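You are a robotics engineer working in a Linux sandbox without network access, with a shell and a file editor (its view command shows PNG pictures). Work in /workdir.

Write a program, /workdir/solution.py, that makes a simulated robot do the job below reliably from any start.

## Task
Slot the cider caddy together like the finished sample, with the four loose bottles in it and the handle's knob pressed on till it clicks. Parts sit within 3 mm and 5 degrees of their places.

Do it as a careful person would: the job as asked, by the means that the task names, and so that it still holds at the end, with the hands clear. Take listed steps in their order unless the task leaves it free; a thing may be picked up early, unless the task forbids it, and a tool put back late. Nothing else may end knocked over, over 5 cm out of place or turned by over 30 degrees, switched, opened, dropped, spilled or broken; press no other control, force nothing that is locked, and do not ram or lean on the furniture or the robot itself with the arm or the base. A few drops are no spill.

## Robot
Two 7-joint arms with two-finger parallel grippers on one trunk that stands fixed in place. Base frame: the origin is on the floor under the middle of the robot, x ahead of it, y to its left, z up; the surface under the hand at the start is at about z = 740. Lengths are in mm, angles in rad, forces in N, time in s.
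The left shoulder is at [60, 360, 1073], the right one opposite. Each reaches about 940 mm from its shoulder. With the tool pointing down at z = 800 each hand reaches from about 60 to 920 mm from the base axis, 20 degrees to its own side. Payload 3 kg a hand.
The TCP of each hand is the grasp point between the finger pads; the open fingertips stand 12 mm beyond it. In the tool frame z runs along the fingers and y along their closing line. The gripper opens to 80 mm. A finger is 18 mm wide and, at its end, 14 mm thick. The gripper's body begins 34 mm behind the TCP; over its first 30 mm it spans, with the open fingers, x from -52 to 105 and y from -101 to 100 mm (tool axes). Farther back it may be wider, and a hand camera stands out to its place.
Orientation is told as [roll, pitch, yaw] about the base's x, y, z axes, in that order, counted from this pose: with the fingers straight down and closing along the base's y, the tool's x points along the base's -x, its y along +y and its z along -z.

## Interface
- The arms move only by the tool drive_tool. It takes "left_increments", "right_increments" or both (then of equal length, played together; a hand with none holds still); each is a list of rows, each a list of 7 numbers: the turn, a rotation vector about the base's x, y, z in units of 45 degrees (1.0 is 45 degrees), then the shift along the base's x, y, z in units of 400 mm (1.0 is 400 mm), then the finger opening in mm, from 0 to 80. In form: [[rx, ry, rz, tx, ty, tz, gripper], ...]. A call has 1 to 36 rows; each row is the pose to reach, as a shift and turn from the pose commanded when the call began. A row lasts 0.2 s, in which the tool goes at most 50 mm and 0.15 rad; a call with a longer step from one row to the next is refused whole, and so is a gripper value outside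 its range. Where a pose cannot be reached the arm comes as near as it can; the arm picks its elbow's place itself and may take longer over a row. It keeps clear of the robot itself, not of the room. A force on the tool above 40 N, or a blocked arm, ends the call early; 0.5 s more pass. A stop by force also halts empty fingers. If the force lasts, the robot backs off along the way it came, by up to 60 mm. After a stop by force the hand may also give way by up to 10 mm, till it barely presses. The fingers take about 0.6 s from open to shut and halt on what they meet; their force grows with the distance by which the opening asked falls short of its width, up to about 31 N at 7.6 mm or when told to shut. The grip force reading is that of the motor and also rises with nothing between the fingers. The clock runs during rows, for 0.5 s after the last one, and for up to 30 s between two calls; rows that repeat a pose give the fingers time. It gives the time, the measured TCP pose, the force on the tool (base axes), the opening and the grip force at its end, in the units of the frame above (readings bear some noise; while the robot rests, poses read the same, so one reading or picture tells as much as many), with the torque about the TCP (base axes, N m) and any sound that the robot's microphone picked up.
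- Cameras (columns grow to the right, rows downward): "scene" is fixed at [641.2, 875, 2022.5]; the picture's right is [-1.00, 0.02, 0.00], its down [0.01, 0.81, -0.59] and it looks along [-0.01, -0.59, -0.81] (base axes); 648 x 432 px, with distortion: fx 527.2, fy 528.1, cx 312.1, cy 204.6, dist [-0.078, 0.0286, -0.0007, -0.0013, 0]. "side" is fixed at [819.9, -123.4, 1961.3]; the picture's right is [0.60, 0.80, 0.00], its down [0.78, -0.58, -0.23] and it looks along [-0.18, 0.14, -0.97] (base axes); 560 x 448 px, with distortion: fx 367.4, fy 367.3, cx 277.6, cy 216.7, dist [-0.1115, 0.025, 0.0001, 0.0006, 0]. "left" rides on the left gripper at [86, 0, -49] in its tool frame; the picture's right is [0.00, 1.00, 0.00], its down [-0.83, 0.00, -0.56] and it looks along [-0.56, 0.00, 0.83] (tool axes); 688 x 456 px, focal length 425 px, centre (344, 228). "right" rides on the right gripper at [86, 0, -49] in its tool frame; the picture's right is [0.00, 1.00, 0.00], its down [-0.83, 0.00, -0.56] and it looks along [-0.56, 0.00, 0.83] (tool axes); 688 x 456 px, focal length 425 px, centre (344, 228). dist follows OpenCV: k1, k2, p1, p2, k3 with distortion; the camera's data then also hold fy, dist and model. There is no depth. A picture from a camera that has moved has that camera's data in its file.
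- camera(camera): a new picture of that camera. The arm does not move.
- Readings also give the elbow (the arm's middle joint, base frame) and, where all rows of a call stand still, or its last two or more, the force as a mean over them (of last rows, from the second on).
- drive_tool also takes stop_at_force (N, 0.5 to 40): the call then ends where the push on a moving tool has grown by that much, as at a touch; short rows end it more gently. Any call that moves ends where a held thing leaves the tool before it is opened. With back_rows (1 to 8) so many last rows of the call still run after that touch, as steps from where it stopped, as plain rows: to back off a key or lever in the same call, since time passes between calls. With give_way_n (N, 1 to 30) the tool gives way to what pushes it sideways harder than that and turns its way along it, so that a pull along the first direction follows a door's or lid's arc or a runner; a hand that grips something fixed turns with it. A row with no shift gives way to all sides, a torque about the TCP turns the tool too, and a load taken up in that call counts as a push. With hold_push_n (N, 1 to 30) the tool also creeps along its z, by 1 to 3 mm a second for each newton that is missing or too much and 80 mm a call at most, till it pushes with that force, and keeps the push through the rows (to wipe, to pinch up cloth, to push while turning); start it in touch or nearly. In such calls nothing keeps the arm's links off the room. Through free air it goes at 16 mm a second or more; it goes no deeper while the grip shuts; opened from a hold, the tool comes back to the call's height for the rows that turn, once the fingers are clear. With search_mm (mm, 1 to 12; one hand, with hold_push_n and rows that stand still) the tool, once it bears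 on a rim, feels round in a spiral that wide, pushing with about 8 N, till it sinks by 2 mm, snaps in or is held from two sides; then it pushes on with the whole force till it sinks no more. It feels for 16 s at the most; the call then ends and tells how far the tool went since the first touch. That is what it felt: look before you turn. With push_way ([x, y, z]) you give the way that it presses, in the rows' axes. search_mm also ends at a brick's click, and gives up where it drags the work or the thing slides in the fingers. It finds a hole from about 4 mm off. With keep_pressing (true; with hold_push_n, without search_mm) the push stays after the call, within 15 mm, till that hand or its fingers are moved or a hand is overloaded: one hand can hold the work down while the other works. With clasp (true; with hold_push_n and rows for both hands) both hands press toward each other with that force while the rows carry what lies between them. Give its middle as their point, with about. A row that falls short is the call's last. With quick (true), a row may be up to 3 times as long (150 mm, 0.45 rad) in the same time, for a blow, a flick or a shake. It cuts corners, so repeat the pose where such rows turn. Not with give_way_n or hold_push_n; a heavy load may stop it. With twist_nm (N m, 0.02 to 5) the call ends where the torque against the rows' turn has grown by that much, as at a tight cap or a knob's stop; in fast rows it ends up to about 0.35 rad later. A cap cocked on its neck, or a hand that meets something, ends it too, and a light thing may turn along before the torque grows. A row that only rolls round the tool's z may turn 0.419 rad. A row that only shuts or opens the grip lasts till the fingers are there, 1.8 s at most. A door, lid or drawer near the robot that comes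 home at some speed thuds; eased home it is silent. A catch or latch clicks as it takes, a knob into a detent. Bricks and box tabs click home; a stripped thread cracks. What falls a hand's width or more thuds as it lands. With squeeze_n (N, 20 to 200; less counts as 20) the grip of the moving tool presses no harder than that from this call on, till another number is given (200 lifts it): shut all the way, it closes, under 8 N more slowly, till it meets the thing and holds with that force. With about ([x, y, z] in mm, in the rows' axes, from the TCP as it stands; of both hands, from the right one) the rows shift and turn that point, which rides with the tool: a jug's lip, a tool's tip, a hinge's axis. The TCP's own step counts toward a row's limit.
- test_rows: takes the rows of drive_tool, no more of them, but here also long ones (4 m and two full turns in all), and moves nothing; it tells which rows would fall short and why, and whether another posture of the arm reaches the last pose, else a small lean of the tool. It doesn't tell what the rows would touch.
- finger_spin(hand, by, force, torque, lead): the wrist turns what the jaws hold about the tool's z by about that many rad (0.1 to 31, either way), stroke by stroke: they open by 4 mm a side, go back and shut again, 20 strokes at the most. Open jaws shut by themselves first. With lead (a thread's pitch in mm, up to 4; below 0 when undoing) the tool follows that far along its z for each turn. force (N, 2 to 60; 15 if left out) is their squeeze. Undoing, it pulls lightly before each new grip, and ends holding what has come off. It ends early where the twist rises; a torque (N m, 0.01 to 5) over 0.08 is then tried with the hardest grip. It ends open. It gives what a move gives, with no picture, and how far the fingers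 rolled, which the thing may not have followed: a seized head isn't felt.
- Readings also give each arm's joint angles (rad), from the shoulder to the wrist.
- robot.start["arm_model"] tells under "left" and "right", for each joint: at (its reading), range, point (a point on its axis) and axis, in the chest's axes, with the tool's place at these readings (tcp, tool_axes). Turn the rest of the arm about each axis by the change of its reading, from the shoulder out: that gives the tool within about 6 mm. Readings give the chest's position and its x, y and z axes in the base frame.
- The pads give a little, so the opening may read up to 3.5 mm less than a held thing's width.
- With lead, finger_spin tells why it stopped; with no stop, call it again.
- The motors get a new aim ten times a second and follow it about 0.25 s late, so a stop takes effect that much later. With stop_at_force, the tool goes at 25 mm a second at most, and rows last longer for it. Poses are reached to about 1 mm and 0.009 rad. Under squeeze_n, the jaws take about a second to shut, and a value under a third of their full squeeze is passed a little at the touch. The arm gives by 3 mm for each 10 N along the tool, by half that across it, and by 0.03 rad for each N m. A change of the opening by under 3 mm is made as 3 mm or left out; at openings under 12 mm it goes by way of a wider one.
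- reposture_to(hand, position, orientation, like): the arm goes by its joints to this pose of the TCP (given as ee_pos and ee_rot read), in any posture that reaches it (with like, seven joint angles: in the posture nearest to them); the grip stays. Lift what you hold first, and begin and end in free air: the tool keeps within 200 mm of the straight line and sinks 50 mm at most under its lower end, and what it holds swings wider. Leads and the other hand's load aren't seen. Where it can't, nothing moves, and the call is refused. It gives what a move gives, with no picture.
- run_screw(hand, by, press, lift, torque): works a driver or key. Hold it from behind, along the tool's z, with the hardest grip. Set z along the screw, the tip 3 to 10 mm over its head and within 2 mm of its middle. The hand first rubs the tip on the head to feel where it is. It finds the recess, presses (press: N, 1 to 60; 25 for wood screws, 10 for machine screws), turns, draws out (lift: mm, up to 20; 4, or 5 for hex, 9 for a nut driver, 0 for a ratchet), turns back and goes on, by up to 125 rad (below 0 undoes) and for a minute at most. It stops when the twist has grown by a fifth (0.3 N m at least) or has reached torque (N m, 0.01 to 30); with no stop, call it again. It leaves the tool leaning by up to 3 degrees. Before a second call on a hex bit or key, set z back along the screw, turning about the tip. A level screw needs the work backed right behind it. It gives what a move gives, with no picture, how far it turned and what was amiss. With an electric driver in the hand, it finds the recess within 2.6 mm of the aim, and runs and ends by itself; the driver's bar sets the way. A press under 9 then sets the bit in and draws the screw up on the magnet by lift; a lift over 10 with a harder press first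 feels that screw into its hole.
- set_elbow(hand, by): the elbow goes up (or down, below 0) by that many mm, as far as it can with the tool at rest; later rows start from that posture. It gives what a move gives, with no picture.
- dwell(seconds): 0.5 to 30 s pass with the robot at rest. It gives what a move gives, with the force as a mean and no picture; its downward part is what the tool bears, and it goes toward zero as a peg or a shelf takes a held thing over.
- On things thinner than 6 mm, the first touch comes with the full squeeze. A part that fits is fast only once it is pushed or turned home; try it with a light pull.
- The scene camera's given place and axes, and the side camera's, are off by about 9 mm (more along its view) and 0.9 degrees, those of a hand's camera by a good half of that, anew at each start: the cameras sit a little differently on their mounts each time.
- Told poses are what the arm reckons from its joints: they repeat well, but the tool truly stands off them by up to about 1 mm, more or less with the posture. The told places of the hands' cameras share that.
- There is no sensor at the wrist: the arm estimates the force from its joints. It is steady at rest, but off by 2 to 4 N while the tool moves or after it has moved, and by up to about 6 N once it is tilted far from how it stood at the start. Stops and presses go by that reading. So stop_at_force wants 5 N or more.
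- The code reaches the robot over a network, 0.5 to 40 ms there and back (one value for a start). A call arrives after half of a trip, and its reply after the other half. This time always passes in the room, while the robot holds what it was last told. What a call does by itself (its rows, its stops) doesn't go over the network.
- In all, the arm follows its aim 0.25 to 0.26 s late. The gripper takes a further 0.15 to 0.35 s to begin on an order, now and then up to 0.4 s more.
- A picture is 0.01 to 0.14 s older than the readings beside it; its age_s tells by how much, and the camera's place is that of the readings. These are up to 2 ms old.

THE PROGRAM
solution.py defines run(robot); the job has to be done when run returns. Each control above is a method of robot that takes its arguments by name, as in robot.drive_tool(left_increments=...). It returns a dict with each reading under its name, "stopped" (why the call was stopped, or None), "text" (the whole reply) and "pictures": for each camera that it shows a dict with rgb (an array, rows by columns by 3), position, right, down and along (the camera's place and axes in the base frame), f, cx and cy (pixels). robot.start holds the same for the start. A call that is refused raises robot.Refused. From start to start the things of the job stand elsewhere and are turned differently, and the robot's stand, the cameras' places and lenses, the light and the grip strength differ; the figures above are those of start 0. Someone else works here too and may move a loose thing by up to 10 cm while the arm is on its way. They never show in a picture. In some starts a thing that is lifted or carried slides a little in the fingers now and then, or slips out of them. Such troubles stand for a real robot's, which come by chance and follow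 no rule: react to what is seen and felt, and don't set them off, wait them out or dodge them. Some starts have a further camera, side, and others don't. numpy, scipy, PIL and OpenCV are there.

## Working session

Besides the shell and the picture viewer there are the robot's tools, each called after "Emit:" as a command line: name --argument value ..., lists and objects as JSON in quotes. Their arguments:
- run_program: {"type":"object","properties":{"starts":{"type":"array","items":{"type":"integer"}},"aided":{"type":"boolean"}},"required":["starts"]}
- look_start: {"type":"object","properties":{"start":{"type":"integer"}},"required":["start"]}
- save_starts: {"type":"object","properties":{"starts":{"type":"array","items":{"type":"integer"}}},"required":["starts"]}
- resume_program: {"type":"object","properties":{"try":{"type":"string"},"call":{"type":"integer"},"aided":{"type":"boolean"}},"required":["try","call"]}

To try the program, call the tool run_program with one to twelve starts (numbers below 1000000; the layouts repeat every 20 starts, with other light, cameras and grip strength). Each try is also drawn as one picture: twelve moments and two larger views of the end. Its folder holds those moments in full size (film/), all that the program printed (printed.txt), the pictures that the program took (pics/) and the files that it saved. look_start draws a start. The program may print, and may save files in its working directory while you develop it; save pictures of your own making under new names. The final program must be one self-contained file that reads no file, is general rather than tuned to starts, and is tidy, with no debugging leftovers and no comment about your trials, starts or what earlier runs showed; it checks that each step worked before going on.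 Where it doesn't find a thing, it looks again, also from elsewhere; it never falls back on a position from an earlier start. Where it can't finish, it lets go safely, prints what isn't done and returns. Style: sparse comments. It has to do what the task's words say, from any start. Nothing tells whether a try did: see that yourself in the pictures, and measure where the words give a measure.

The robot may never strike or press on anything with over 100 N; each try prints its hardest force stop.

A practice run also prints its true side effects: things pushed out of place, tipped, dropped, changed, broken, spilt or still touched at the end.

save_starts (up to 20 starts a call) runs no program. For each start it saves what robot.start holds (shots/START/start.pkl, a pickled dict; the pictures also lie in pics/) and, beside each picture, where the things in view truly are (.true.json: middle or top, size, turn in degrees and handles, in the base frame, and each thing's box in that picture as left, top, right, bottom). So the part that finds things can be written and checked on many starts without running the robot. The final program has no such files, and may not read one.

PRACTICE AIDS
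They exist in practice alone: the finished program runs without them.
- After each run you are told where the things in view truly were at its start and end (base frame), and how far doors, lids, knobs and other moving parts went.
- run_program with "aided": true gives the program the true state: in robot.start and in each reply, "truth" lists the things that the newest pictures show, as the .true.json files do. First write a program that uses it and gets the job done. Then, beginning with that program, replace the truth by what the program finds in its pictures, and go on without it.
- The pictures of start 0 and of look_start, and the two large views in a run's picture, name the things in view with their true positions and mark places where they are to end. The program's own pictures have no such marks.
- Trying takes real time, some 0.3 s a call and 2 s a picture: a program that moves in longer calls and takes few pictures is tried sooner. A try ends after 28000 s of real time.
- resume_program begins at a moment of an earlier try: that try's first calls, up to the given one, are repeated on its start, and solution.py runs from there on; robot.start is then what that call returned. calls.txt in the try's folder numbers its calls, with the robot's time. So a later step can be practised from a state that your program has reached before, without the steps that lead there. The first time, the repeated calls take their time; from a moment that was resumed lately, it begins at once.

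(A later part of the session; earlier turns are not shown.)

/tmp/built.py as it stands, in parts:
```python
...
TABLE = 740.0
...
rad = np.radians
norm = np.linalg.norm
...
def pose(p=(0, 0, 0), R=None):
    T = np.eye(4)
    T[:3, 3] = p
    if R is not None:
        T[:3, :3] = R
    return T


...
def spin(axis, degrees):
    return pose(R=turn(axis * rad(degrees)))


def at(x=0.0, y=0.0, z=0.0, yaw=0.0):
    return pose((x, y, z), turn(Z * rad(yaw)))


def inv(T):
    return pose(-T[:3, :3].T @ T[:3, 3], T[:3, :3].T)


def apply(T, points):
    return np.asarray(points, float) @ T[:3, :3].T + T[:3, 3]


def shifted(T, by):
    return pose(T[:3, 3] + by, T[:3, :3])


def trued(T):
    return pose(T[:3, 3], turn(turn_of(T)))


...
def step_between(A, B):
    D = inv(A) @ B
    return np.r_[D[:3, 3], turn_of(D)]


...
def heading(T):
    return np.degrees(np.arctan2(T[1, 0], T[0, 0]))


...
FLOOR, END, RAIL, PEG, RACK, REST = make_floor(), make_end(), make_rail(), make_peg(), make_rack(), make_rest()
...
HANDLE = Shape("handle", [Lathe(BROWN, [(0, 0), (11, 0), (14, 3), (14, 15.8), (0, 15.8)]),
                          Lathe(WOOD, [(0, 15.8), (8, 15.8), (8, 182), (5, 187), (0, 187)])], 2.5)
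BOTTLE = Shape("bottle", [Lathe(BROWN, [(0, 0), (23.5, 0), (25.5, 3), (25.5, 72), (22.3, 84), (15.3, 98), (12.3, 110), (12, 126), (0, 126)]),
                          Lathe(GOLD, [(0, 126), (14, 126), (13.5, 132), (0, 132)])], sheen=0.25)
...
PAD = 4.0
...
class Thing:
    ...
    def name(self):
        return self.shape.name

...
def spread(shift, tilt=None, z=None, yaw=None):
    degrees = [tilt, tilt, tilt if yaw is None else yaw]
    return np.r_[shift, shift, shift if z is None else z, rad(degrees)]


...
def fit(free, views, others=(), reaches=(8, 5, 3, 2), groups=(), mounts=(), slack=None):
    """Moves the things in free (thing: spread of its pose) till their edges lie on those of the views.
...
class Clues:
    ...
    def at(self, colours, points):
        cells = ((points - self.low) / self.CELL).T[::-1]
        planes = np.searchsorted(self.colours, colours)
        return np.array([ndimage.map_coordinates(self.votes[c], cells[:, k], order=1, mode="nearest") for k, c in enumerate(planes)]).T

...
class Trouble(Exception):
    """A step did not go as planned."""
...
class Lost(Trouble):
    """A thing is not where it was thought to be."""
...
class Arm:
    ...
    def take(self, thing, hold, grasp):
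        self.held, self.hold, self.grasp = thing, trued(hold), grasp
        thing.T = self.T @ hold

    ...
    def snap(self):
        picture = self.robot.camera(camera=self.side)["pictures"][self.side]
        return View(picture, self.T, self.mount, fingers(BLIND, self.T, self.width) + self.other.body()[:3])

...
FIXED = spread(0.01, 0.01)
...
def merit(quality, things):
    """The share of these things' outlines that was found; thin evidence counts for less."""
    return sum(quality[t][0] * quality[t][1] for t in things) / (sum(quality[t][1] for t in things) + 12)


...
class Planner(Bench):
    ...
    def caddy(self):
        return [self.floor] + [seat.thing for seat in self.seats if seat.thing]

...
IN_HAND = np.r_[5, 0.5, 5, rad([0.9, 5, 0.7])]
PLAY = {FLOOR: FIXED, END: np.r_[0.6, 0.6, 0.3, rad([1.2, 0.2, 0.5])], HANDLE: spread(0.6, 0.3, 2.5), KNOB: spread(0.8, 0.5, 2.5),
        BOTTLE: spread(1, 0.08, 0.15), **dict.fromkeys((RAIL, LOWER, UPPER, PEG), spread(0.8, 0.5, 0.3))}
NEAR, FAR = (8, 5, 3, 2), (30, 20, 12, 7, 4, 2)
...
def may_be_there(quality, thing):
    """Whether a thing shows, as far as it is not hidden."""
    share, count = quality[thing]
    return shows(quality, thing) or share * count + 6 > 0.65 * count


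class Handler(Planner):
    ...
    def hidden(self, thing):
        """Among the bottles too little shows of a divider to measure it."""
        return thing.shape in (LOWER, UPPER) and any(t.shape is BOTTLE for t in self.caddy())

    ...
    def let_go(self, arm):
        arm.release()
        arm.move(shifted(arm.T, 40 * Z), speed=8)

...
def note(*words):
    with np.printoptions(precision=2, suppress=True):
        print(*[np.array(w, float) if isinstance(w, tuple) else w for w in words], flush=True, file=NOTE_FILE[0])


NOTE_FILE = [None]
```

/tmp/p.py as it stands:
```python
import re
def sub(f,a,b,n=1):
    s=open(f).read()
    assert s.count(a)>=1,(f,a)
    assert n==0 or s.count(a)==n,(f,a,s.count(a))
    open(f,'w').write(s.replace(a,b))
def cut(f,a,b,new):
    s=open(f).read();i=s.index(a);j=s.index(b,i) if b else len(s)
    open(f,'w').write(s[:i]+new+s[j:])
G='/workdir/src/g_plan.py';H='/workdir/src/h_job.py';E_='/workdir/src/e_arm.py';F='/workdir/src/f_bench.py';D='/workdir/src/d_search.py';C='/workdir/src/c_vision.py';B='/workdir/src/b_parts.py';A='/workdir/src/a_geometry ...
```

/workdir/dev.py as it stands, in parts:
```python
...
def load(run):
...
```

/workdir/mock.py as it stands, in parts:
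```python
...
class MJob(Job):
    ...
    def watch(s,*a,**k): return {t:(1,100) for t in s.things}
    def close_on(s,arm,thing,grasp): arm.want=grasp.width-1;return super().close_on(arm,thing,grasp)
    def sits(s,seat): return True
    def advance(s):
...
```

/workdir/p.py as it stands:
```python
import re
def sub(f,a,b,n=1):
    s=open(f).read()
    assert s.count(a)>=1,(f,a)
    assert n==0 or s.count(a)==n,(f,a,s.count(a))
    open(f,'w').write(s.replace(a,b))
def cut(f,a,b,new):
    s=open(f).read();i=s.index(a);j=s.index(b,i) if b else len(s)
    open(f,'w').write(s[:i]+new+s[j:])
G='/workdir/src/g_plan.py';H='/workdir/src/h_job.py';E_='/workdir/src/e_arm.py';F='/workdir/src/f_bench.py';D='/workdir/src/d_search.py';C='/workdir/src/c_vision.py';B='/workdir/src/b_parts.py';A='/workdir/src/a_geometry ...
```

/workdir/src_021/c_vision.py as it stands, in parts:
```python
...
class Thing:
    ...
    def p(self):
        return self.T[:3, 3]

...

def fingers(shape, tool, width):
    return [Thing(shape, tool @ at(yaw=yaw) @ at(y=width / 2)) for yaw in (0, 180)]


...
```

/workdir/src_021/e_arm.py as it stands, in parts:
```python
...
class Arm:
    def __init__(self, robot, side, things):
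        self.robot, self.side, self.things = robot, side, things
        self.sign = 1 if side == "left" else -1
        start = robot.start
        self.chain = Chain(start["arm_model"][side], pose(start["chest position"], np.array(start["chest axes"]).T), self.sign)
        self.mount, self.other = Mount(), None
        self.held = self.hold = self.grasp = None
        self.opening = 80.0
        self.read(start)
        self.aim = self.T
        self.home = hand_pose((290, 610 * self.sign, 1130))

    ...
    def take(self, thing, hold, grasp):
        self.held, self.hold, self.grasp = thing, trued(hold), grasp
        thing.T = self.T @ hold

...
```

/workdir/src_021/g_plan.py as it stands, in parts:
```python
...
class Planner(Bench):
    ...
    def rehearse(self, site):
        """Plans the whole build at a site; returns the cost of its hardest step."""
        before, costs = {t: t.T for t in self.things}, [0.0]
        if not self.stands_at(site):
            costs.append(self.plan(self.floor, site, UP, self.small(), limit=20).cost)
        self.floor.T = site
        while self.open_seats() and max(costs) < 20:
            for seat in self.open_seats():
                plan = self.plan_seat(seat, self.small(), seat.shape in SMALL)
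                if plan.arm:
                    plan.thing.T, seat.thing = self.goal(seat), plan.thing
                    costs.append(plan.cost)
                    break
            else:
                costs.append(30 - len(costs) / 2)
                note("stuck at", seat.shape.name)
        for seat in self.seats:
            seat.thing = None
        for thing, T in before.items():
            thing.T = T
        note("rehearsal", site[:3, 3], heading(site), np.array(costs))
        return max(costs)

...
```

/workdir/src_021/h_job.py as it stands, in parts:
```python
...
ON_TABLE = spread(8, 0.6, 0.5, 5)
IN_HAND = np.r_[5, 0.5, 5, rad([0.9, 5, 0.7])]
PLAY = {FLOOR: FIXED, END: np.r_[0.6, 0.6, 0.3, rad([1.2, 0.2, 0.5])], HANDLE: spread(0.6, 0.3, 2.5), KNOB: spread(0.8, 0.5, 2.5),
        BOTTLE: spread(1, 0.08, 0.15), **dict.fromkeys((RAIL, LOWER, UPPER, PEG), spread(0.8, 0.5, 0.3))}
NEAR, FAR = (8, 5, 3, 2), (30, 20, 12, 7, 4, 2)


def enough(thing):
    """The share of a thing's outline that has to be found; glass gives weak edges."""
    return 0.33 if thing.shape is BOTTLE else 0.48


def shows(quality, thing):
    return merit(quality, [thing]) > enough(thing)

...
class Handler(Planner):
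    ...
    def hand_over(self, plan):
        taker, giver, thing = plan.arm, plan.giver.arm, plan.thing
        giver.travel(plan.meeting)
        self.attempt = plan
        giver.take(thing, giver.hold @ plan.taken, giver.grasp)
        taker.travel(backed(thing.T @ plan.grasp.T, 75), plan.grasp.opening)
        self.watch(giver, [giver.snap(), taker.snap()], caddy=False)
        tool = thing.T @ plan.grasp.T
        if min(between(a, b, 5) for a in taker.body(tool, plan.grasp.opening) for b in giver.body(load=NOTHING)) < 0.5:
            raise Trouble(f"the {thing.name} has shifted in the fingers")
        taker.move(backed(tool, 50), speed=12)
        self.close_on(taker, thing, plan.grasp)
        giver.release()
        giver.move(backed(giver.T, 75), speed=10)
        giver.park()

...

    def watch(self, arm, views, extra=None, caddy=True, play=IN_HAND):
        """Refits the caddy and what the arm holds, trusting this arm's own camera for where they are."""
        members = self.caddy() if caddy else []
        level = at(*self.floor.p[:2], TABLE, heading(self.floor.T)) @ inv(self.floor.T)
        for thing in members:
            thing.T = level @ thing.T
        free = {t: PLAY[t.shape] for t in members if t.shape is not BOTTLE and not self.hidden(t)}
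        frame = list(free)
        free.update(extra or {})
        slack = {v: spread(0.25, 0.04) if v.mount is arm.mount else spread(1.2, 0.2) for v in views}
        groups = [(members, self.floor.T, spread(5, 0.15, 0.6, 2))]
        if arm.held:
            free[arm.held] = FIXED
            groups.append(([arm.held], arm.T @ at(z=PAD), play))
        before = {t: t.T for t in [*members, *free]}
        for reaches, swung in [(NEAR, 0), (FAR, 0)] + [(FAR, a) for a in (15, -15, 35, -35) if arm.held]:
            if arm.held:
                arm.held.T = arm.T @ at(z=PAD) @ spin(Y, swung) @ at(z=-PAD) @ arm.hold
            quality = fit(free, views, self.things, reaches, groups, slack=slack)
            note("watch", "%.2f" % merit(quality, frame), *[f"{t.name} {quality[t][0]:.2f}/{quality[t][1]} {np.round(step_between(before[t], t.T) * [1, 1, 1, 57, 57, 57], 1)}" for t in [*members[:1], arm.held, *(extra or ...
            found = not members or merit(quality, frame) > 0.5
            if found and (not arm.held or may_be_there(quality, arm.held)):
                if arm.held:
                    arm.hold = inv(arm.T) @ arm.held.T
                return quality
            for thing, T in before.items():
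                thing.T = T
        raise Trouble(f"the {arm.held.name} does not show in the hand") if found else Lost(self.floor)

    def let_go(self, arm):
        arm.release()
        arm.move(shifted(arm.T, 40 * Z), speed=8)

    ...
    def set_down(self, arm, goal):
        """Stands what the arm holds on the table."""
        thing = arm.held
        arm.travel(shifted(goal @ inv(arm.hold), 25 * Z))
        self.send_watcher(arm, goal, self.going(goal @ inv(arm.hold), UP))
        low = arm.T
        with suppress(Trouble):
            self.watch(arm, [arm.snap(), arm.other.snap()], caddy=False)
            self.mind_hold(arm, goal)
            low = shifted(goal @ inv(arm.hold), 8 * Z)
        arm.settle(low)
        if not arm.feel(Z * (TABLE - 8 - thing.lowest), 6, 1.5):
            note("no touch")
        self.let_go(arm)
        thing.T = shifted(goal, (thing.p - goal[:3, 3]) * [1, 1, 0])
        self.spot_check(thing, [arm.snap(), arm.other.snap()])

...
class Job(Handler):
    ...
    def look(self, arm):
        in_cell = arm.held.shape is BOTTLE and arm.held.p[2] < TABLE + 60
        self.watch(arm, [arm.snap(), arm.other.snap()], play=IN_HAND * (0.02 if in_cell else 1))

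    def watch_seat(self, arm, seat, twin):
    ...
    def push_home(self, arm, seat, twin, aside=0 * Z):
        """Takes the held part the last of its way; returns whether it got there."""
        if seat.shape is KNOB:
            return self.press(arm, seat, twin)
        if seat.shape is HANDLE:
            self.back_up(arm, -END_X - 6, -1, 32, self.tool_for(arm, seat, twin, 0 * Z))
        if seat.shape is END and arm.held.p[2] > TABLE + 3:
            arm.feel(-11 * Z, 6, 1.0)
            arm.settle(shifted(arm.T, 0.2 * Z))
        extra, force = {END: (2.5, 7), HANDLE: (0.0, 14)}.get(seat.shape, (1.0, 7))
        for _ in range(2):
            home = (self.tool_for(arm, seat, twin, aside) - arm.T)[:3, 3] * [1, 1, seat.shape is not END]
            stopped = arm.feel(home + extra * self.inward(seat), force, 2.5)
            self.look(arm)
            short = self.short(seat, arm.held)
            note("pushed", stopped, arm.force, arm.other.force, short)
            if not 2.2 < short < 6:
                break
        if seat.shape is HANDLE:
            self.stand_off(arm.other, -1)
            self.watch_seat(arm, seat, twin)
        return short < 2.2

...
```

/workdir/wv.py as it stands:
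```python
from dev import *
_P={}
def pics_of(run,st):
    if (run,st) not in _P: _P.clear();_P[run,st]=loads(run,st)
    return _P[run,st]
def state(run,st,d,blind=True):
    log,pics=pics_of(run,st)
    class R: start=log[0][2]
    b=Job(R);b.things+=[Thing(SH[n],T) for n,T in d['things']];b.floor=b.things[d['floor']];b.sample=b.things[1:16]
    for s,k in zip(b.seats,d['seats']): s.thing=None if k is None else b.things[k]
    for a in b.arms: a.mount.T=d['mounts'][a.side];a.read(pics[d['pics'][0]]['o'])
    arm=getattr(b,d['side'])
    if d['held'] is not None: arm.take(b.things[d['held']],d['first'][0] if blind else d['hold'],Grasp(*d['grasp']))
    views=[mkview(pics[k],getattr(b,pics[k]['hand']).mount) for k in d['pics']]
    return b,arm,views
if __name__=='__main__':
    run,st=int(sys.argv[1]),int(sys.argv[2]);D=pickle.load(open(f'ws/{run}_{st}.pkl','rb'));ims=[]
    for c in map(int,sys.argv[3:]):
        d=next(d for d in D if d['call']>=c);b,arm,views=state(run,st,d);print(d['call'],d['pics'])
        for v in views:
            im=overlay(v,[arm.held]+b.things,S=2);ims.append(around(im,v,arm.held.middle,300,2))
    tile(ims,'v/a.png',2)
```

View /workdir/v/a.png

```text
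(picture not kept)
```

```bash
cd /workdir; cat > wa.py <<'EOF'
from wv import *
NOTE_FILE[0]=open('/dev/null','w')
def trial(b,arm,views,hold,play,reaches,caddy):
    before={t:t.T for t in b.things};arm.held.T=arm.T@hold
    members=b.caddy() if caddy else []
    free={t:PLAY[t.shape] for t in members if t.shape is not BOTTLE and not b.hidden(t)}
    slack={v:spread(0.25,0.04) if v.mount is arm.mount else spread(1.2,0.2) for v in views}
    free[arm.held]=FIXED
    groups=[(members,b.floor.T,spread(5,.15,.6,2)),([arm.held],pose(apply(arm.T,PAD*Z)) if play is SAG else arm.T@at(z=PAD),play)]
    q=fit(free,views,b.things,reaches,groups,slack=slack);T=arm.held.T
    for t,x in before.items(): t.T=x
    return q[arm.held],T
FIRM=np.r_[.25,.25,.25,rad([.3,.3,.3])];SAG=np.r_[.25,.25,6,rad([.3,.3,.3])]
if __name__=='__main__':
  for st in map(int,sys.argv[1:]):
    D=pickle.load(open(f'ws/21_{st}.pkl','rb'));last=None;n=0
    for d in D:
        if d['held'] is None: continue
        n=n+1 if d['first'][1]==last else 0;last=d['first'][1]
        if n>1 or d['play'][0]<1: continue
        b,arm,views=state(21,st,d);t=arm.held;T0=t.T;row=[]
        for lift in (0,3):
            hold=inv(arm.T)@shifted(T0,lift*Z)
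            for play in (FIRM,SAG,IN_HAND):
                q,T=trial(b,arm,views,hold,play,NEAR,d['caddy'])
                row.append('%.2f %4.1f'%(q[0],norm(apply(T,t.shape.hull)-apply(T0,t.shape.hull),axis=1).max()))
        print(st,'%-6s'%t.name[:6],d['call'],n,int(d['caddy']),'%3d'%q[1],' | '.join(row[:3]),' || ',' | '.join(row[3:]),flush=True)
EOF
(python3 wa.py 7 0 > /tmp/a.txt & python3 wa.py 17 4 2 > /tmp/b.txt; wait); cat /tmp/a.txt /tmp/b.txt | sort -k2,2 -s | awk '{c[$2]++; if($2=="peg"||c[$2]<=9) print}'
```

```text
7 bottle 329 0 0 201 0.79  0.4 | 0.83  1.4 | 0.88  1.9  ||  0.83  3.0 | 0.83  1.5 | 0.85  2.3
7 bottle 945 0 1 193 0.74  0.4 | 0.72  0.5 | 0.79  0.6  ||  0.68  3.0 | 0.72  1.0 | 0.76  1.9
7 bottle 951 1 1 181 0.76  0.2 | 0.75  0.4 | 0.84  0.9  ||  0.76  3.1 | 0.73  2.1 | 0.74  2.4
7 bottle 979 0 1 205 0.72  0.5 | 0.71  0.6 | 0.78  2.5  ||  0.59  3.0 | 0.73  0.7 | 0.77  2.7
7 bottle 982 1 1 202 0.75  0.4 | 0.75  0.5 | 0.74  2.4  ||  0.60  3.0 | 0.75  0.6 | 0.78  2.5
7 bottle 1013 0 1 187 0.76  0.6 | 0.77  0.7 | 0.75  0.7  ||  0.70  3.1 | 0.75  0.7 | 0.75  1.2
7 bottle 1019 1 1 174 0.73  0.8 | 0.70  0.9 | 0.72  1.1  ||  0.66  3.1 | 0.72  1.3 | 0.68  2.8
7 bottle 1047 0 1 212 0.77  0.4 | 0.82  1.0 | 0.82  1.0  ||  0.67  3.0 | 0.82  1.1 | 0.82  1.1
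7 bottle 1053 1 1 190 0.79  0.4 | 0.81  1.1 | 0.82  1.2  ||  0.65  3.0 | 0.81  1.2 | 0.81  1.2
7 end    257 0 1 418 0.95  0.4 | 0.96  0.4 | 0.96  1.4  ||  0.93  2.9 | 0.96  0.5 | 0.96  2.1
7 end    263 1 1 385 0.95  0.9 | 0.95  0.9 | 0.95  1.1  ||  0.91  3.0 | 0.95  0.9 | 0.95  2.0
7 end    292 0 1 395 0.96  0.3 | 0.97  0.5 | 0.98  1.6  ||  0.81  3.0 | 0.97  0.5 | 0.98  1.6
7 end    297 1 1 346 0.93  0.2 | 0.93  0.5 | 0.96  1.6  ||  0.75  3.2 | 0.92  0.4 | 0.95  1.7
0 end    246 0 1 415 0.97  0.4 | 0.97  0.6 | 0.97  1.8  ||  0.86  3.0 | 0.97  0.6 | 0.97  1.8
0 end    250 1 1 386 0.97  0.7 | 0.97  0.8 | 0.97  1.3  ||  0.90  3.0 | 0.97  0.8 | 0.98  1.4
0 end    278 0 1 398 0.96  0.5 | 0.96  0.5 | 0.96  1.5  ||  0.85  2.8 | 0.96  0.5 | 0.96  2.1
0 end    284 1 1 354 0.95  0.4 | 0.95  0.5 | 0.95  1.4  ||  0.75  2.9 | 0.95  0.5 | 0.96  1.4
17 end    216 0 1 412 0.95  0.9 | 0.87  1.5 | 0.96  2.0  ||  0.73  3.2 | 0.87  1.4 | 0.91  2.4
7 floor  154 0 0 257 0.92  0.3 | 0.92  1.0 | 0.88  2.0  ||  0.92  3.1 | 0.93  0.7 | 0.92  1.6
0 floor  158 0 0 265 0.65  0.2 | 0.65  0.2 | 0.64  0.7  ||  0.50  3.0 | 0.65  0.2 | 0.64  2.0
17 floor  123 0 0 294 0.92  0.6 | 0.92  0.7 | 0.92  0.7  ||  0.80  3.0 | 0.93  0.6 | 0.88  0.6
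4 floor  132 0 0 297 0.90  0.5 | 0.90  0.5 | 0.89  0.8  ||  0.78  3.0 | 0.89  0.4 | 0.90  1.1
2 floor  132 0 0 307 0.49  0.7 | 0.50  1.0 | 0.86  9.2  ||  0.45  3.0 | 0.46  2.1 | 0.79  9.7
7 handle 1097 0 1 192 0.81  0.5 | 0.81  0.5 | 0.81  1.1  ||  0.74  2.9 | 0.81  0.5 | 0.82  1.0
7 handle 1101 1 1 191 0.87  0.7 | 0.87  0.6 | 0.88  1.0  ||  0.82  2.9 | 0.87  0.6 | 0.88  1.0
0 handle 676 0 1 189 0.99  0.7 | 0.99  0.7 | 0.99  1.6  ||  0.94  2.9 | 0.99  0.7 | 0.99  1.6
0 handle 679 1 1 189 0.98  0.7 | 0.98  0.7 | 0.98  1.6  ||  0.94  2.9 | 0.98  0.7 | 0.98  1.7
4 handle 654 0 1 178 0.94  0.2 | 0.96  0.3 | 0.94  0.3  ||  0.90  2.9 | 0.96  0.3 | 0.96  0.4
4 handle 660 1 1 163 0.97  0.2 | 0.97  0.3 | 0.97  0.4  ||  0.90  2.9 | 0.98  0.3 | 0.96  1.1
2 handle 636 0 1 190 0.96  0.4 | 0.96  0.5 | 0.97  0.8  ||  0.90  2.9 | 0.96  0.5 | 0.95  0.8
2 handle 640 1 1 174 0.95  0.3 | 0.95  0.5 | 0.95  0.6  ||  0.89  2.9 | 0.95  0.4 | 0.95  0.6
7 knob   129 0 0  13 1.00  0.5 | 1.00  1.5 | 1.00  2.2  ||  1.00  2.9 | 1.00  1.9 | 1.00  2.5
7 knob   1143 0 1  69 0.93  0.3 | 0.94  0.9 | 0.96  1.4  ||  0.87  2.9 | 0.96  1.0 | 0.94  1.4
7 knob   1149 1 1  59 0.96  0.2 | 0.96  1.0 | 0.93  1.2  ||  0.65  3.0 | 0.94  1.0 | 0.92  1.3
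0 knob   108 0 0  27 1.00  0.1 | 1.00  0.4 | 1.00  0.8  ||  0.60  3.0 | 0.81  1.6 | 1.00  1.5
0 knob   728 0 1  71 0.99  0.3 | 0.99  0.3 | 0.92  1.3  ||  0.45  2.9 | 0.97  0.3 | 0.45  3.8
0 knob   732 1 1  72 0.88  0.2 | 0.88  0.2 | 0.92  1.3  ||  0.31  3.0 | 0.68  0.9 | 0.42  3.8
4 knob   703 0 1  63 0.92  0.2 | 0.93  0.7 | 0.92  0.9  ||  0.66  3.0 | 0.93  0.8 | 0.89  0.9
4 knob   709 1 1  57 0.86  0.2 | 0.90  0.6 | 0.91  0.8  ||  0.53  3.0 | 0.90  0.6 | 0.91  0.8
2 knob   684 0 1  50 0.94  0.2 | 0.94  0.4 | 0.94  0.5  ||  0.72  3.0 | 0.67  1.6 | 0.60  2.2
7 lower  178 0 1 132 0.80  0.3 | 0.81  0.3 | 0.89  1.8  ||  0.40  3.0 | 0.80  0.3 | 0.89  1.9
7 lower  183 1 1 131 0.85  0.4 | 0.86  0.9 | 0.88  2.2  ||  0.33  3.0 | 0.86  0.9 | 0.88  2.2
0 lower  183 0 1 165 0.94  0.3 | 0.92  0.9 | 0.91  1.3  ||  0.48  3.2 | 0.92  0.9 | 0.92  1.3
0 lower  187 1 1 163 0.95  0.3 | 0.93  0.8 | 0.94  1.3  ||  0.49  2.9 | 0.93  0.8 | 0.94  1.3
17 lower  150 0 1 164 0.84  0.4 | 0.85  0.4 | 0.87  0.9  ||  0.70  2.9 | 0.86  0.4 | 0.86  0.9
17 lower  156 1 1 171 0.70  0.3 | 0.72  0.3 | 0.71  0.7  ||  0.44  3.0 | 0.71  0.3 | 0.71  0.7
4 lower  157 0 1 147 0.88  0.2 | 0.90  0.2 | 0.92  0.4  ||  0.53  3.0 | 0.91  0.3 | 0.92  0.4
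4 lower  162 1 1 143 0.88  0.2 | 0.87  0.2 | 0.89  0.7  ||  0.60  3.0 | 0.88  0.3 | 0.89  0.8
2 lower  157 0 1 184 0.95  0.2 | 0.95  0.3 | 0.95  0.4  ||  0.87  2.9 | 0.95  0.3 | 0.96  0.4
7 peg    105 0 0  58 0.76  0.3 | 0.74  0.4 | 1.00  1.9  ||  0.49  3.0 | 0.59  1.3 | 0.67  3.2
7 peg    418 0 0 165 0.93  0.3 | 0.95  1.2 | 0.93  1.3  ||  0.78  3.0 | 0.94  1.2 | 0.93  1.3
7 peg    445 0 1  80 0.78  0.3 | 0.78  0.3 | 0.89  2.9  ||  0.39  3.0 | 0.79  0.8 | 0.89  2.9
7 peg    448 1 1 111 0.77  0.2 | 0.75  0.3 | 0.80  0.6  ||  0.55  3.0 | 0.71  1.0 | 0.78  1.2
7 peg    482 0 1  53 0.85  0.1 | 0.87  0.2 | 0.85  0.4  ||  0.51  3.0 | 0.87  0.2 | 0.83  0.5
7 peg    488 1 1  37 0.92  0.2 | 0.69  0.3 | 0.86  1.6  ||  0.55  3.0 | 0.83  0.4 | 0.78  2.4
7 peg    634 0 1  59 0.80  0.2 | 0.81  0.2 | 0.83  1.0  ||  0.51  3.0 | 0.81  0.2 | 0.81  0.8
7 peg    637 1 1  57 0.74  0.2 | 0.75  0.2 | 0.77  1.5  ||  0.52  3.0 | 0.75  0.2 | 0.77  0.7
7 peg    773 0 1  66 0.86  0.1 | 0.86  0.3 | 0.85  2.8  ||  0.35  3.0 | 0.83  0.7 | 0.53  1.7
7 peg    780 1 0 152 0.90  0.2 | 0.90  0.2 | 0.89  0.8  ||  0.71  2.9 | 0.91  1.0 | 0.76  1.2
7 peg    803 0 0  60 0.60  0.2 | 0.63  0.5 | 0.83  1.6  ||  0.66  3.0 | 0.70  2.1 | 0.85  1.6
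7 peg    829 0 1  77 0.68  0.2 | 0.63  0.4 | 0.71  0.8  ||  0.65  2.9 | 0.73  1.8 | 0.65  3.7
7 peg    835 1 1  35 0.86  0.3 | 0.65  0.9 | 0.91  1.3  ||  0.49  3.0 | 0.65  1.0 | 0.94  2.0
0 peg    335 0 0 141 0.91  0.2 | 0.91  0.3 | 0.85  2.0  ||  0.75  3.0 | 0.94  0.7 | 0.84  1.9
0 peg    362 0 1 128 0.91  0.3 | 0.90  0.3 | 0.91  0.8  ||  0.63  3.0 | 0.91  0.3 | 0.91  0.8
0 peg    368 1 1 127 0.79  0.3 | 0.82  0.4 | 0.81  0.7  ||  0.59  3.0 | 0.80  0.3 | 0.80  0.7
0 peg    420 0 1 124 0.85  0.1 | 0.83  1.1 | 0.86  0.7  ||  0.65  2.9 | 0.81  1.1 | 0.81  1.2
0 peg    424 1 1 122 0.80  0.1 | 0.79  0.3 | 0.79  0.4  ||  0.52  3.0 | 0.81  0.3 | 0.80  0.3
17 peg    288 0 0 132 0.89  0.2 | 0.97  2.7 | 0.96  2.3  ||  0.88  3.0 | 0.97  2.5 | 0.95  2.1
17 peg    316 0 1 114 0.92  0.1 | 0.93  0.7 | 0.91  1.1  ||  0.67  3.0 | 0.93  0.8 | 0.91  1.1
17 peg    320 1 1  62 0.86  0.2 | 0.83  0.4 | 0.78  1.0  ||  0.67  3.0 | 0.83  0.3 | 0.85  0.5
17 peg    382 0 1  55 0.89  0.2 | 0.88  1.6 | 0.88  2.9  ||  0.85  2.9 | 0.88  1.7 | 0.89  2.8
17 peg    387 1 1  56 0.85  0.2 | 0.84  1.0 | 0.80  2.7  ||  0.79  2.9 | 0.84  1.1 | 0.80  2.6
17 peg    532 0 1  65 0.66  0.2 | 0.68  0.2 | 0.89  3.2  ||  0.26  3.0 | 0.49  1.2 | 0.54  2.2
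17 peg    539 1 0 145 0.92  0.4 | 0.92  0.5 | 0.92  0.9  ||  0.70  3.0 | 0.81  1.3 | 0.81  1.5
17 peg    566 0 1  71 0.64  0.2 | 0.71  0.4 | 0.87  1.5  ||  0.33  3.0 | 0.49  1.2 | 0.59  1.9
17 peg    571 1 1  71 0.67  0.2 | 0.68  0.3 | 0.79  1.7  ||  0.37  3.0 | 0.53  1.1 | 0.54  1.7
4 peg    107 0 0 130 0.89  0.2 | 0.89  0.3 | 0.91  1.0  ||  0.84  2.9 | 0.91  0.7 | 0.94  1.0
4 peg    297 0 0 141 0.81  0.2 | 0.89  1.4 | 0.89  1.5  ||  0.74  3.0 | 0.89  1.4 | 0.90  1.5
4 peg    323 0 1 126 0.78  0.1 | 0.78  0.1 | 0.76  0.3  ||  0.40  3.0 | 0.75  0.2 | 0.78  0.3
4 peg    329 1 1  74 0.73  0.1 | 0.73  0.1 | 0.79  1.2  ||  0.45  3.0 | 0.73  0.1 | 0.74  0.8
4 peg    368 0 1 126 0.79  0.2 | 0.79  0.2 | 0.79  0.2  ||  0.50  3.1 | 0.79  0.2 | 0.80  0.2
4 peg    373 1 1 111 0.60  0.2 | 0.62  1.1 | 0.52  1.1  ||  0.37  3.1 | 0.64  1.0 | 0.61  0.6
2 peg    107 0 0 139 0.91  0.2 | 0.92  0.8 | 0.92  1.4  ||  0.82  3.0 | 0.91  0.8 | 0.92  1.4
2 peg    337 0 1  55 0.46  0.1 | 0.91  2.0 | 0.88  3.0  ||  0.47  3.0 | 0.46  2.8 | 0.53  1.6
2 peg    342 1 1  56 0.48  0.2 | 0.73  1.9 | 0.95  3.0  ||  0.45  3.0 | 0.52  1.2 | 0.52  1.2
2 peg    375 0 1 100 0.77  0.2 | 0.75  0.7 | 0.74  0.8  ||  0.54  3.0 | 0.75  0.7 | 0.75  0.7
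2 peg    379 1 1  53 0.79  0.1 | 0.83  0.6 | 0.83  0.8  ||  0.64  3.0 | 0.79  0.8 | 0.81  0.9
7 rail   872 0 1 245 0.62  0.2 | 0.62  0.2 | 0.97  4.5  ||  0.44  3.4 | 0.62  0.3 | 0.97  4.5
7 rail   877 1 1 242 0.64  0.2 | 0.65  0.3 | 0.98  4.5  ||  0.46  3.4 | 0.65  0.3 | 0.98  4.5
7 rail   908 0 1 233 0.92  0.5 | 0.91  0.8 | 0.92  0.9  ||  0.86  3.0 | 0.91  0.8 | 0.92  0.9
7 rail   911 1 1 233 0.93  0.5 | 0.93  0.7 | 0.92  0.8  ||  0.85  3.0 | 0.92  0.7 | 0.92  0.8
0 rail   452 0 1 244 0.67  0.4 | 0.67  0.4 | 0.96  7.1  ||  0.36  3.4 | 0.67  0.4 | 0.96  7.1
0 rail   457 1 1 243 0.66  0.6 | 0.66  0.5 | 0.90  6.9  ||  0.37  3.3 | 0.66  0.6 | 0.90  7.0
0 rail   488 0 1 214 0.94  0.5 | 0.93  0.6 | 0.91  0.7  ||  0.86  3.0 | 0.93  0.6 | 0.92  0.8
0 rail   494 1 1 208 0.94  0.5 | 0.95  0.6 | 0.92  0.7  ||  0.87  3.0 | 0.94  0.6 | 0.92  0.7
17 rail   604 0 1 212 0.89  0.6 | 0.87  0.6 | 0.95  1.4  ||  0.77  3.2 | 0.88  0.6 | 0.94  1.4
7 upper  219 0 1 169 0.97  0.4 | 0.97  0.5 | 0.95  1.0  ||  0.88  2.8 | 0.96  0.4 | 0.96  1.0
7 upper  222 1 1 169 0.96  0.3 | 0.96  0.3 | 0.97  0.8  ||  0.87  2.8 | 0.96  0.3 | 0.97  0.9
0 upper  213 0 1 179 0.96  0.2 | 0.96  0.4 | 0.96  0.9  ||  0.85  2.8 | 0.96  0.4 | 0.96  1.0
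0 upper  217 1 1 178 0.95  0.3 | 0.95  0.3 | 0.95  0.9  ||  0.83  2.8 | 0.94  0.3 | 0.94  0.9
17 upper  183 0 1 147 0.98  0.7 | 0.97  0.7 | 0.97  1.3  ||  0.90  3.0 | 0.97  0.7 | 0.97  1.3
17 upper  188 1 1 146 0.98  0.6 | 0.98  0.7 | 0.98  1.3  ||  0.91  3.0 | 0.98  0.6 | 0.98  1.3
4 upper  191 0 1 186 0.98  0.7 | 0.98  1.0 | 0.98  1.2  ||  0.98  2.6 | 0.98  1.0 | 0.98  1.3
4 upper  196 1 1 184 0.97  0.8 | 0.96  1.2 | 0.96  1.5  ||  0.93  2.7 | 0.96  1.2 | 0.96  1.5
2 upper  190 0 1 178 0.99  0.4 | 0.99  0.4 | 0.97  0.8  ||  0.88  2.8 | 0.99  0.4 | 0.97  0.8
```

```bash
cd /workdir && cat > q.py <<'EOF'
from p import *
cut(H,"    def watch(self, arm, views","    def let_go(self, arm):",'''    def watch(self, arm, views, extra=None):
        """Refits the caddy, trusting this arm's own camera for where it is."""
        members = self.caddy()
        level = at(*self.floor.p[:2], TABLE, heading(self.floor.T)) @ inv(self.floor.T)
        free = {t: PLAY[t.shape] for t in members if t.shape is not BOTTLE and not self.hidden(t)}
        slack = {v: spread(0.25, 0.04) if v.mount is arm.mount else spread(1.2, 0.2) for v in views}
        before = {t: level @ t.T for t in members}
        for reaches in (NEAR, FAR):
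            place(before)
            quality = fit({**free, **(extra or {})}, views, self.things, reaches, [(members, self.floor.T, spread(5, 0.15, 0.6, 2))], slack=slack)
            note("watch", "%.2f" % merit(quality, free), *[f"{t.name} {quality[t][0]:.2f}/{quality[t][1]} {np.round(step_between(before[t], t.T) * [1, 1, 1, 57, 57, 57], 1)}" for t in [*members[:1], *(extra or ())]])
            if merit(quality, free) > 0.5:
                return quality
        place(before)
        raise Lost(self.floor)

    def watch_load(self, arm, views):
        """Refits what an arm holds. It is taken to have at most sunk in the fingers, unless a turn explains far more."""
        thing, pad, results = arm.held, arm.T @ at(z=PAD), []
        for good, penalty, sunk, swung, reaches in SLIPS:
            if results and max(result[0] for result in results) > good:
                continue
            thing.T = shifted(pad @ spin(Y, swung) @ at(z=-PAD) @ arm.first_hold, -sunk * Z)
            group = ([thing], pad, TURNING) if penalty > 0.1 else ([thing], pose(pad[:3, 3]), SINKING)
            quality = fit({thing: FIXED}, views, self.things, reaches, [group])
            results.append((quality[thing][0] - penalty, penalty, quality, inv(arm.T) @ thing.T))
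        _, penalty, quality, hold = max(results, key=lambda result: result[0])
        note("load", thing.name, penalty, "%.2f/%d" % quality[thing], step_between(arm.T @ arm.first_hold, arm.T @ hold) * [1, 1, 1, 57, 57, 57], np.array([r[0] for r in results]))
        thing.T = arm.T @ arm.hold
        if not may_be_there(quality, thing):
            raise Trouble(f"the {thing.name} does not show in the hand")
        arm.hold, arm.first_hold, thing.T = hold, hold if penalty else arm.first_hold, arm.T @ hold

''')
sub(H,"IN_HAND = np.r_[5, 0.5, 5, rad([0.9, 5, 0.7])]\n","SINKING, TURNING = spread(0.25, 0.3, 6), np.r_[3, 0.5, 3, rad([0.9, 5, 0.7])]\n")
sub(H,'''NEAR, FAR = (8, 5, 3, 2), (30, 20, 12, 7, 4, 2)
''','''NEAR, FAR = (8, 5, 3, 2), (30, 20, 12, 7, 4, 2)
# Guesses at how a part has moved in the fingers: the fit that makes a guess needless, its penalty, mm sunk, degrees swung, reaches.
SLIPS = ([(0.95, 0.06 * (sunk > 0), sunk, 0, NEAR) for sunk in (0, 3, 6, 9)] + [(0.85, 0.15, 0, 0, reaches) for reaches in (NEAR, FAR)]
         + [(0.6, 0.2, 0, swung, FAR) for swung in (10, -10, 22, -22, 40, -40)])


def place(poses):
    for thing, T in poses.items():
        thing.T = T
''')
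sub(H,"self.watch(giver, [giver.snap(), taker.snap()], caddy=False)","self.watch_load(giver, [giver.snap(), taker.snap()])")
sub(H,"self.watch(arm, [arm.snap(), arm.other.snap()], caddy=False)","self.watch_load(arm, [arm.snap(), arm.other.snap()])")
sub(H,'''        in_cell = arm.held.shape is BOTTLE and arm.held.p[2] < TABLE + 60
        self.watch(arm, [arm.snap(), arm.other.snap()], play=IN_HAND * (0.02 if in_cell else 1))
''','''        views = [arm.snap(), arm.other.snap()]
        self.watch(arm, views)
        if arm.held.shape is not BOTTLE or arm.held.p[2] > TABLE + 60:
            self.watch_load(arm, views)
''')
sub(H,'''        extra, force = {END: (2.5, 7), HANDLE: (0.0, 14)}.get(seat.shape, (1.0, 7))
''','''        extra, force, near = {END: (2.5, 7, 2.2), HANDLE: (0.0, 14, 2.2)}.get(seat.shape, (1.0, 7, 3.5))
''')
sub(H,"if not 2.2 < short < 6:","if not near < short < 6:")
sub(H,"return short < 2.2","return short < near")
sub(E_,"self.held = self.hold = self.grasp = None","self.held = self.hold = self.first_hold = self.grasp = None")
sub(E_,"        self.held, self.hold, self.grasp = thing, trued(hold), grasp\n","        self.held, self.grasp = thing, grasp\n        self.hold = self.first_hold = trued(hold)\n")
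sub('mock.py',"    def sits(s,seat): return True","    def watch_load(s,*a): pass\n    def sits(s,seat): return True")
EOF
python3 q.py; grep -n "place" src/c_vision.py | head -3; grep -n "\bplace\b" src/[d-h]*.py | grep -v '"""' | cut -c1-140
cat > wb.py <<'EOF'
from wv import *
import io
for st in map(int,sys.argv[1:]):
    D=pickle.load(open(f'ws/21_{st}.pkl','rb'));last=None;n=0
    for d in D:
        if d['held'] is None: continue
        n=n+1 if d['first'][1]==last else 0;last=d['first'][1]
        if n>2 or d['play'][0]<1: continue
        NOTE_FILE[0]=io.StringIO()
        b,arm,views=state(21,st,d);t=arm.held;T0=t.T;row=[]
        if d['caddy']: b.watch(arm,views)
        for lift in (0,4,7.5):
            arm.take(t,inv(arm.T)@shifted(T0,lift*Z),arm.grasp);NOTE_FILE[0]=io.StringIO()
            try: b.watch_load(arm,views)
            except Trouble: row.append('LOST');continue
            w=NOTE_FILE[0].getvalue().replace(' divider','').split();e=apply(t.T,t.shape.hull)-apply(T0,t.shape.hull)
            row.append('%-4s %s h%.1f v%.1f'%(w[2],w[3],norm(e[:,:2],axis=1).max(),e[:,2].mean()))
        print(st,'%-6s'%t.name[:6],d['call'],n,int(d['caddy']),' | '.join(row),flush=True)
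EOF
```

```text
38:    """How a camera truly sits against its told place."""
202:    place = {owner: slice(6 * k, 6 * k + 6) for k, owner in enumerate(spreads)}
217:                parts = [(place[owner], by_thing @ A) for owner, A in links[e.thing]]
src/f_bench.py:55:        places.sort(key=lambda place: -place[0])
src/h_job.py:15:def place(poses):
src/h_job.py:127:            place(before)
src/h_job.py:132:        place(before)
src/h_job.py:378:        place = self.floor.T @ seat.T
src/h_job.py:379:        T = nearest_twin(seat.shape, seat.thing.T, place)
src/h_job.py:380:        return norm(apply(T, seat.shape.middle) - apply(place, seat.shape.middle)), gap(T, place)[1]
src/h_job.py:650:            raise Stuck(f"no way to bring the {seats[0].shape.name} to its place")
src/h_job.py:664:        raise Stuck(f"no place to put the {thing.name} down")
src/h_job.py:735:                print(f"Not done: one {seat.shape.name} sits %.1f mm and %.1f degrees off its place." % self.error(seat))
```

```bash
cd /workdir && cat > q.py <<'EOF'
from p import *
sub(H,"def place(poses):","def restore_poses(poses):")
sub(H," place(before)"," restore_poses(before)",2)
sub(G,'''        for thing, T in before.items():
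            thing.T = T
''','''        restore_poses(before)
''')
sub(H,'''

def restore_poses(poses):
    for thing, T in poses.items():
        thing.T = T
''','')
sub(C,'''def fingers(shape, tool, width):''','''def restore_poses(poses):
    for thing, T in poses.items():
        thing.T = T


def fingers(shape, tool, width):''')
EOF
python3 q.py; (timeout 560 python3 wb.py 7 0 > /tmp/a.txt & timeout 560 python3 wb.py 17 4 2 > /tmp/b.txt; wait); cat /tmp/a.txt /tmp/b.txt > /tmp/ab.txt; wc -l /tmp/ab.txt; python3 - <<'EOF'
import re
for l in sorted(open('/tmp/ab.txt'),key=lambda l:l.split()[1]):
    h=[float(x) for x in re.findall(r'h([\d.]+)',l)];v=[abs(float(x)) for x in re.findall(r'v(-?[\d.]+)',l)]
    if 'LOST' in l or max(h)>1.1 or max(v)>2: print(l.rstrip())
EOF
```

```text
224 /tmp/ab.txt
7 bottle 329 0 0 0.0  0.53/200 h1.3 v1.2 | 0.15 0.72/200 h1.7 v2.1 | 0.06 0.57/199 h1.4 v2.6
7 bottle 951 1 1 0.0  0.77/185 h0.2 v0.5 | 0.0  0.74/179 h0.4 v2.3 | 0.06 0.78/184 h0.1 v0.5
0 bottle 395 0 0 0.0  0.78/143 h2.4 v-0.3 | 0.06 0.79/143 h2.4 v-0.3 | 0.06 0.78/143 h2.3 v-0.3
0 bottle 596 1 1 0.0  0.67/192 h0.6 v0.5 | 0.06 0.66/193 h0.6 v0.0 | 0.0  0.62/180 h0.8 v6.2
17 bottle 678 1 1 0.0  0.62/193 h0.5 v0.4 | 0.0  0.61/184 h0.7 v3.2 | 0.0  0.64/181 h0.7 v6.7
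17 bottle 704 0 1 0.0  0.56/187 h0.1 v0.8 | 0.15 0.72/186 h3.3 v0.2 | 0.15 0.71/187 h3.2 v0.4
17 bottle 707 1 1 0.0  0.54/196 h0.2 v1.0 | 0.0  0.58/194 h0.1 v1.0 | 0.15 0.72/191 h3.1 v0.8
17 bottle 741 0 1 0.0  0.59/196 h1.6 v1.0 | 0.06 0.62/198 h1.6 v0.2 | 0.06 0.62/200 h1.7 v0.3
17 bottle 746 1 1 0.0  0.64/196 h1.4 v1.2 | 0.06 0.65/197 h1.4 v1.2 | 0.06 0.65/197 h1.4 v0.9
17 bottle 751 2 1 0.0  0.63/198 h1.6 v1.0 | 0.06 0.66/194 h1.7 v1.3 | 0.0  0.59/192 h1.5 v2.2
2 bottle 313 0 0 0.0  0.79/192 h1.4 v1.4 | 0.0  0.78/192 h1.4 v1.6 | 0.06 0.79/192 h1.4 v1.4
2 bottle 476 0 1 0.0  0.73/198 h0.1 v-0.1 | 0.0  0.74/196 h0.2 v0.7 | 0.0  0.71/184 h0.5 v5.8
2 bottle 517 1 1 0.0  0.74/195 h0.3 v0.4 | 0.0  0.69/190 h0.3 v2.8 | 0.0  0.69/185 h0.3 v6.5
2 bottle 544 0 1 0.0  0.70/205 h0.7 v0.6 | 0.0  0.70/205 h0.3 v0.8 | 0.0  0.70/176 h0.3 v5.8
2 bottle 549 1 1 0.0  0.74/205 h0.6 v0.6 | 0.0  0.74/201 h0.3 v0.8 | 0.0  0.69/179 h0.1 v5.4
2 bottle 555 2 1 0.0  0.73/183 h0.2 v0.9 | 0.0  0.74/178 h0.2 v1.8 | 0.0  0.73/163 h0.2 v5.7
2 bottle 591 1 1 0.0  0.78/183 h0.6 v0.8 | 0.0  0.74/176 h0.6 v2.7 | 0.06 0.78/181 h0.5 v0.9
7 end    307 2 1 0.0  0.83/272 h1.8 v-0.6 | 0.0  0.84/272 h1.8 v-0.5 | 0.0  0.84/273 h1.8 v-0.4
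0 end    256 2 1 0.0  0.95/307 h1.3 v0.5 | 0.0  0.95/307 h1.3 v0.6 | 0.0  0.95/307 h1.3 v0.6
17 end    222 1 1 0.0  0.96/376 h1.2 v-0.9 | 0.0  0.96/376 h1.2 v-0.8 | 0.0  0.96/376 h1.2 v-0.8
17 end    253 0 1 0.0  0.92/387 h1.4 v0.6 | 0.0  0.92/387 h1.4 v0.6 | 0.0  0.92/387 h1.4 v0.6
17 end    257 1 1 0.0  0.96/341 h1.4 v0.1 | 0.0  0.95/341 h1.4 v0.1 | 0.0  0.95/341 h1.4 v0.1
17 end    266 2 1 0.0  0.96/273 h1.2 v0.3 | 0.0  0.96/273 h1.1 v0.3 | 0.0  0.96/273 h1.1 v0.3
4 end    226 0 1 0.0  0.97/395 h1.2 v0.8 | 0.0  0.97/395 h1.2 v0.8 | 0.0  0.98/394 h1.2 v0.9
4 end    238 2 1 0.0  0.96/293 h1.2 v0.3 | 0.0  0.97/293 h1.2 v0.4 | 0.0  0.97/293 h1.2 v0.4
4 end    273 2 1 0.0  0.95/297 h1.4 v0.2 | 0.0  0.95/298 h1.4 v0.3 | 0.0  0.95/298 h1.4 v0.3
2 end    235 2 1 0.0  0.98/273 h1.3 v0.1 | 0.0  0.98/273 h1.3 v0.1 | 0.0  0.98/273 h1.2 v0.1
2 floor  132 0 0 0.15 0.86/306 h3.0 v-4.3 | 0.15 0.85/306 h3.0 v-4.3 | 0.15 0.55/290 h2.2 v-1.2
7 knob   129 0 0 0.15 1.00/13 h0.6 v1.6 | 0.0  1.00/13 h0.1 v2.3 | 0.06 1.00/13 h0.1 v2.3
0 knob   728 0 1 0.0  0.81/72 h0.4 v0.0 | 0.15 0.92/72 h1.3 v0.3 | 0.06 0.82/72 h0.4 v0.0
0 knob   732 1 1 0.0  0.75/72 h0.5 v0.1 | 0.15 0.89/72 h1.3 v0.3 | 0.06 0.75/72 h0.5 v0.1
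7 peg    105 0 0 0.15 1.00/58 h1.7 v0.1 | 0.15 1.00/58 h1.9 v0.2 | 0.15 1.00/58 h2.0 v0.2
7 peg    445 0 1 0.0  0.79/82 h0.3 v-0.0 | 0.15 0.91/79 h2.8 v0.3 | 0.15 0.90/80 h2.8 v0.2
7 peg    803 0 0 0.15 0.85/60 h1.6 v-0.1 | 0.0  0.70/60 h0.2 v2.4 | 0.06 0.73/60 h0.2 v2.4
17 peg    532 0 1 0.15 0.89/46 h2.5 v0.6 | 0.06 0.73/44 h0.3 v0.1 | 0.06 0.68/44 h0.3 v-0.1
17 peg    566 0 1 0.15 0.87/70 h1.3 v0.2 | 0.15 0.87/68 h1.3 v0.2 | 0.06 0.78/72 h0.3 v-0.4
17 peg    571 1 1 0.0  0.67/72 h0.2 v0.1 | 0.15 0.81/70 h1.5 v0.1 | 0.06 0.71/72 h0.2 v0.5
2 peg    342 1 1 0.15 0.95/59 h1.9 v-1.9 | 0.15 0.93/60 h2.8 v-2.0 | 0.06 0.77/56 h0.2 v-2.0
7 rail   872 0 1 0.15 0.97/245 h4.5 v0.3 | 0.15 0.96/245 h4.5 v0.3 | 0.15 0.97/245 h4.5 v0.3
7 rail   877 1 1 0.15 0.98/242 h4.5 v0.3 | 0.15 0.97/242 h4.5 v0.3 | 0.15 0.97/242 h4.5 v0.3
7 rail   883 2 1 0.15 0.95/244 h4.5 v0.0 | 0.15 0.95/244 h4.5 v0.1 | 0.15 0.95/244 h4.5 v0.1
0 rail   452 0 1 0.15 0.96/244 h7.2 v0.0 | 0.15 0.96/244 h7.2 v0.0 | 0.15 0.96/244 h7.2 v0.0
0 rail   457 1 1 0.15 0.96/243 h7.3 v0.2 | 0.15 0.96/243 h7.3 v0.2 | 0.15 0.96/243 h7.3 v0.2
0 rail   461 2 1 0.15 0.93/241 h7.2 v-0.1 | 0.15 0.92/241 h7.2 v-0.0 | 0.15 0.93/241 h7.2 v-0.0
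17 rail   610 1 1 0.0  0.91/173 h1.2 v-0.2 | 0.0  0.91/173 h1.2 v-0.2 | 0.0  0.91/173 h1.2 v-0.2
```

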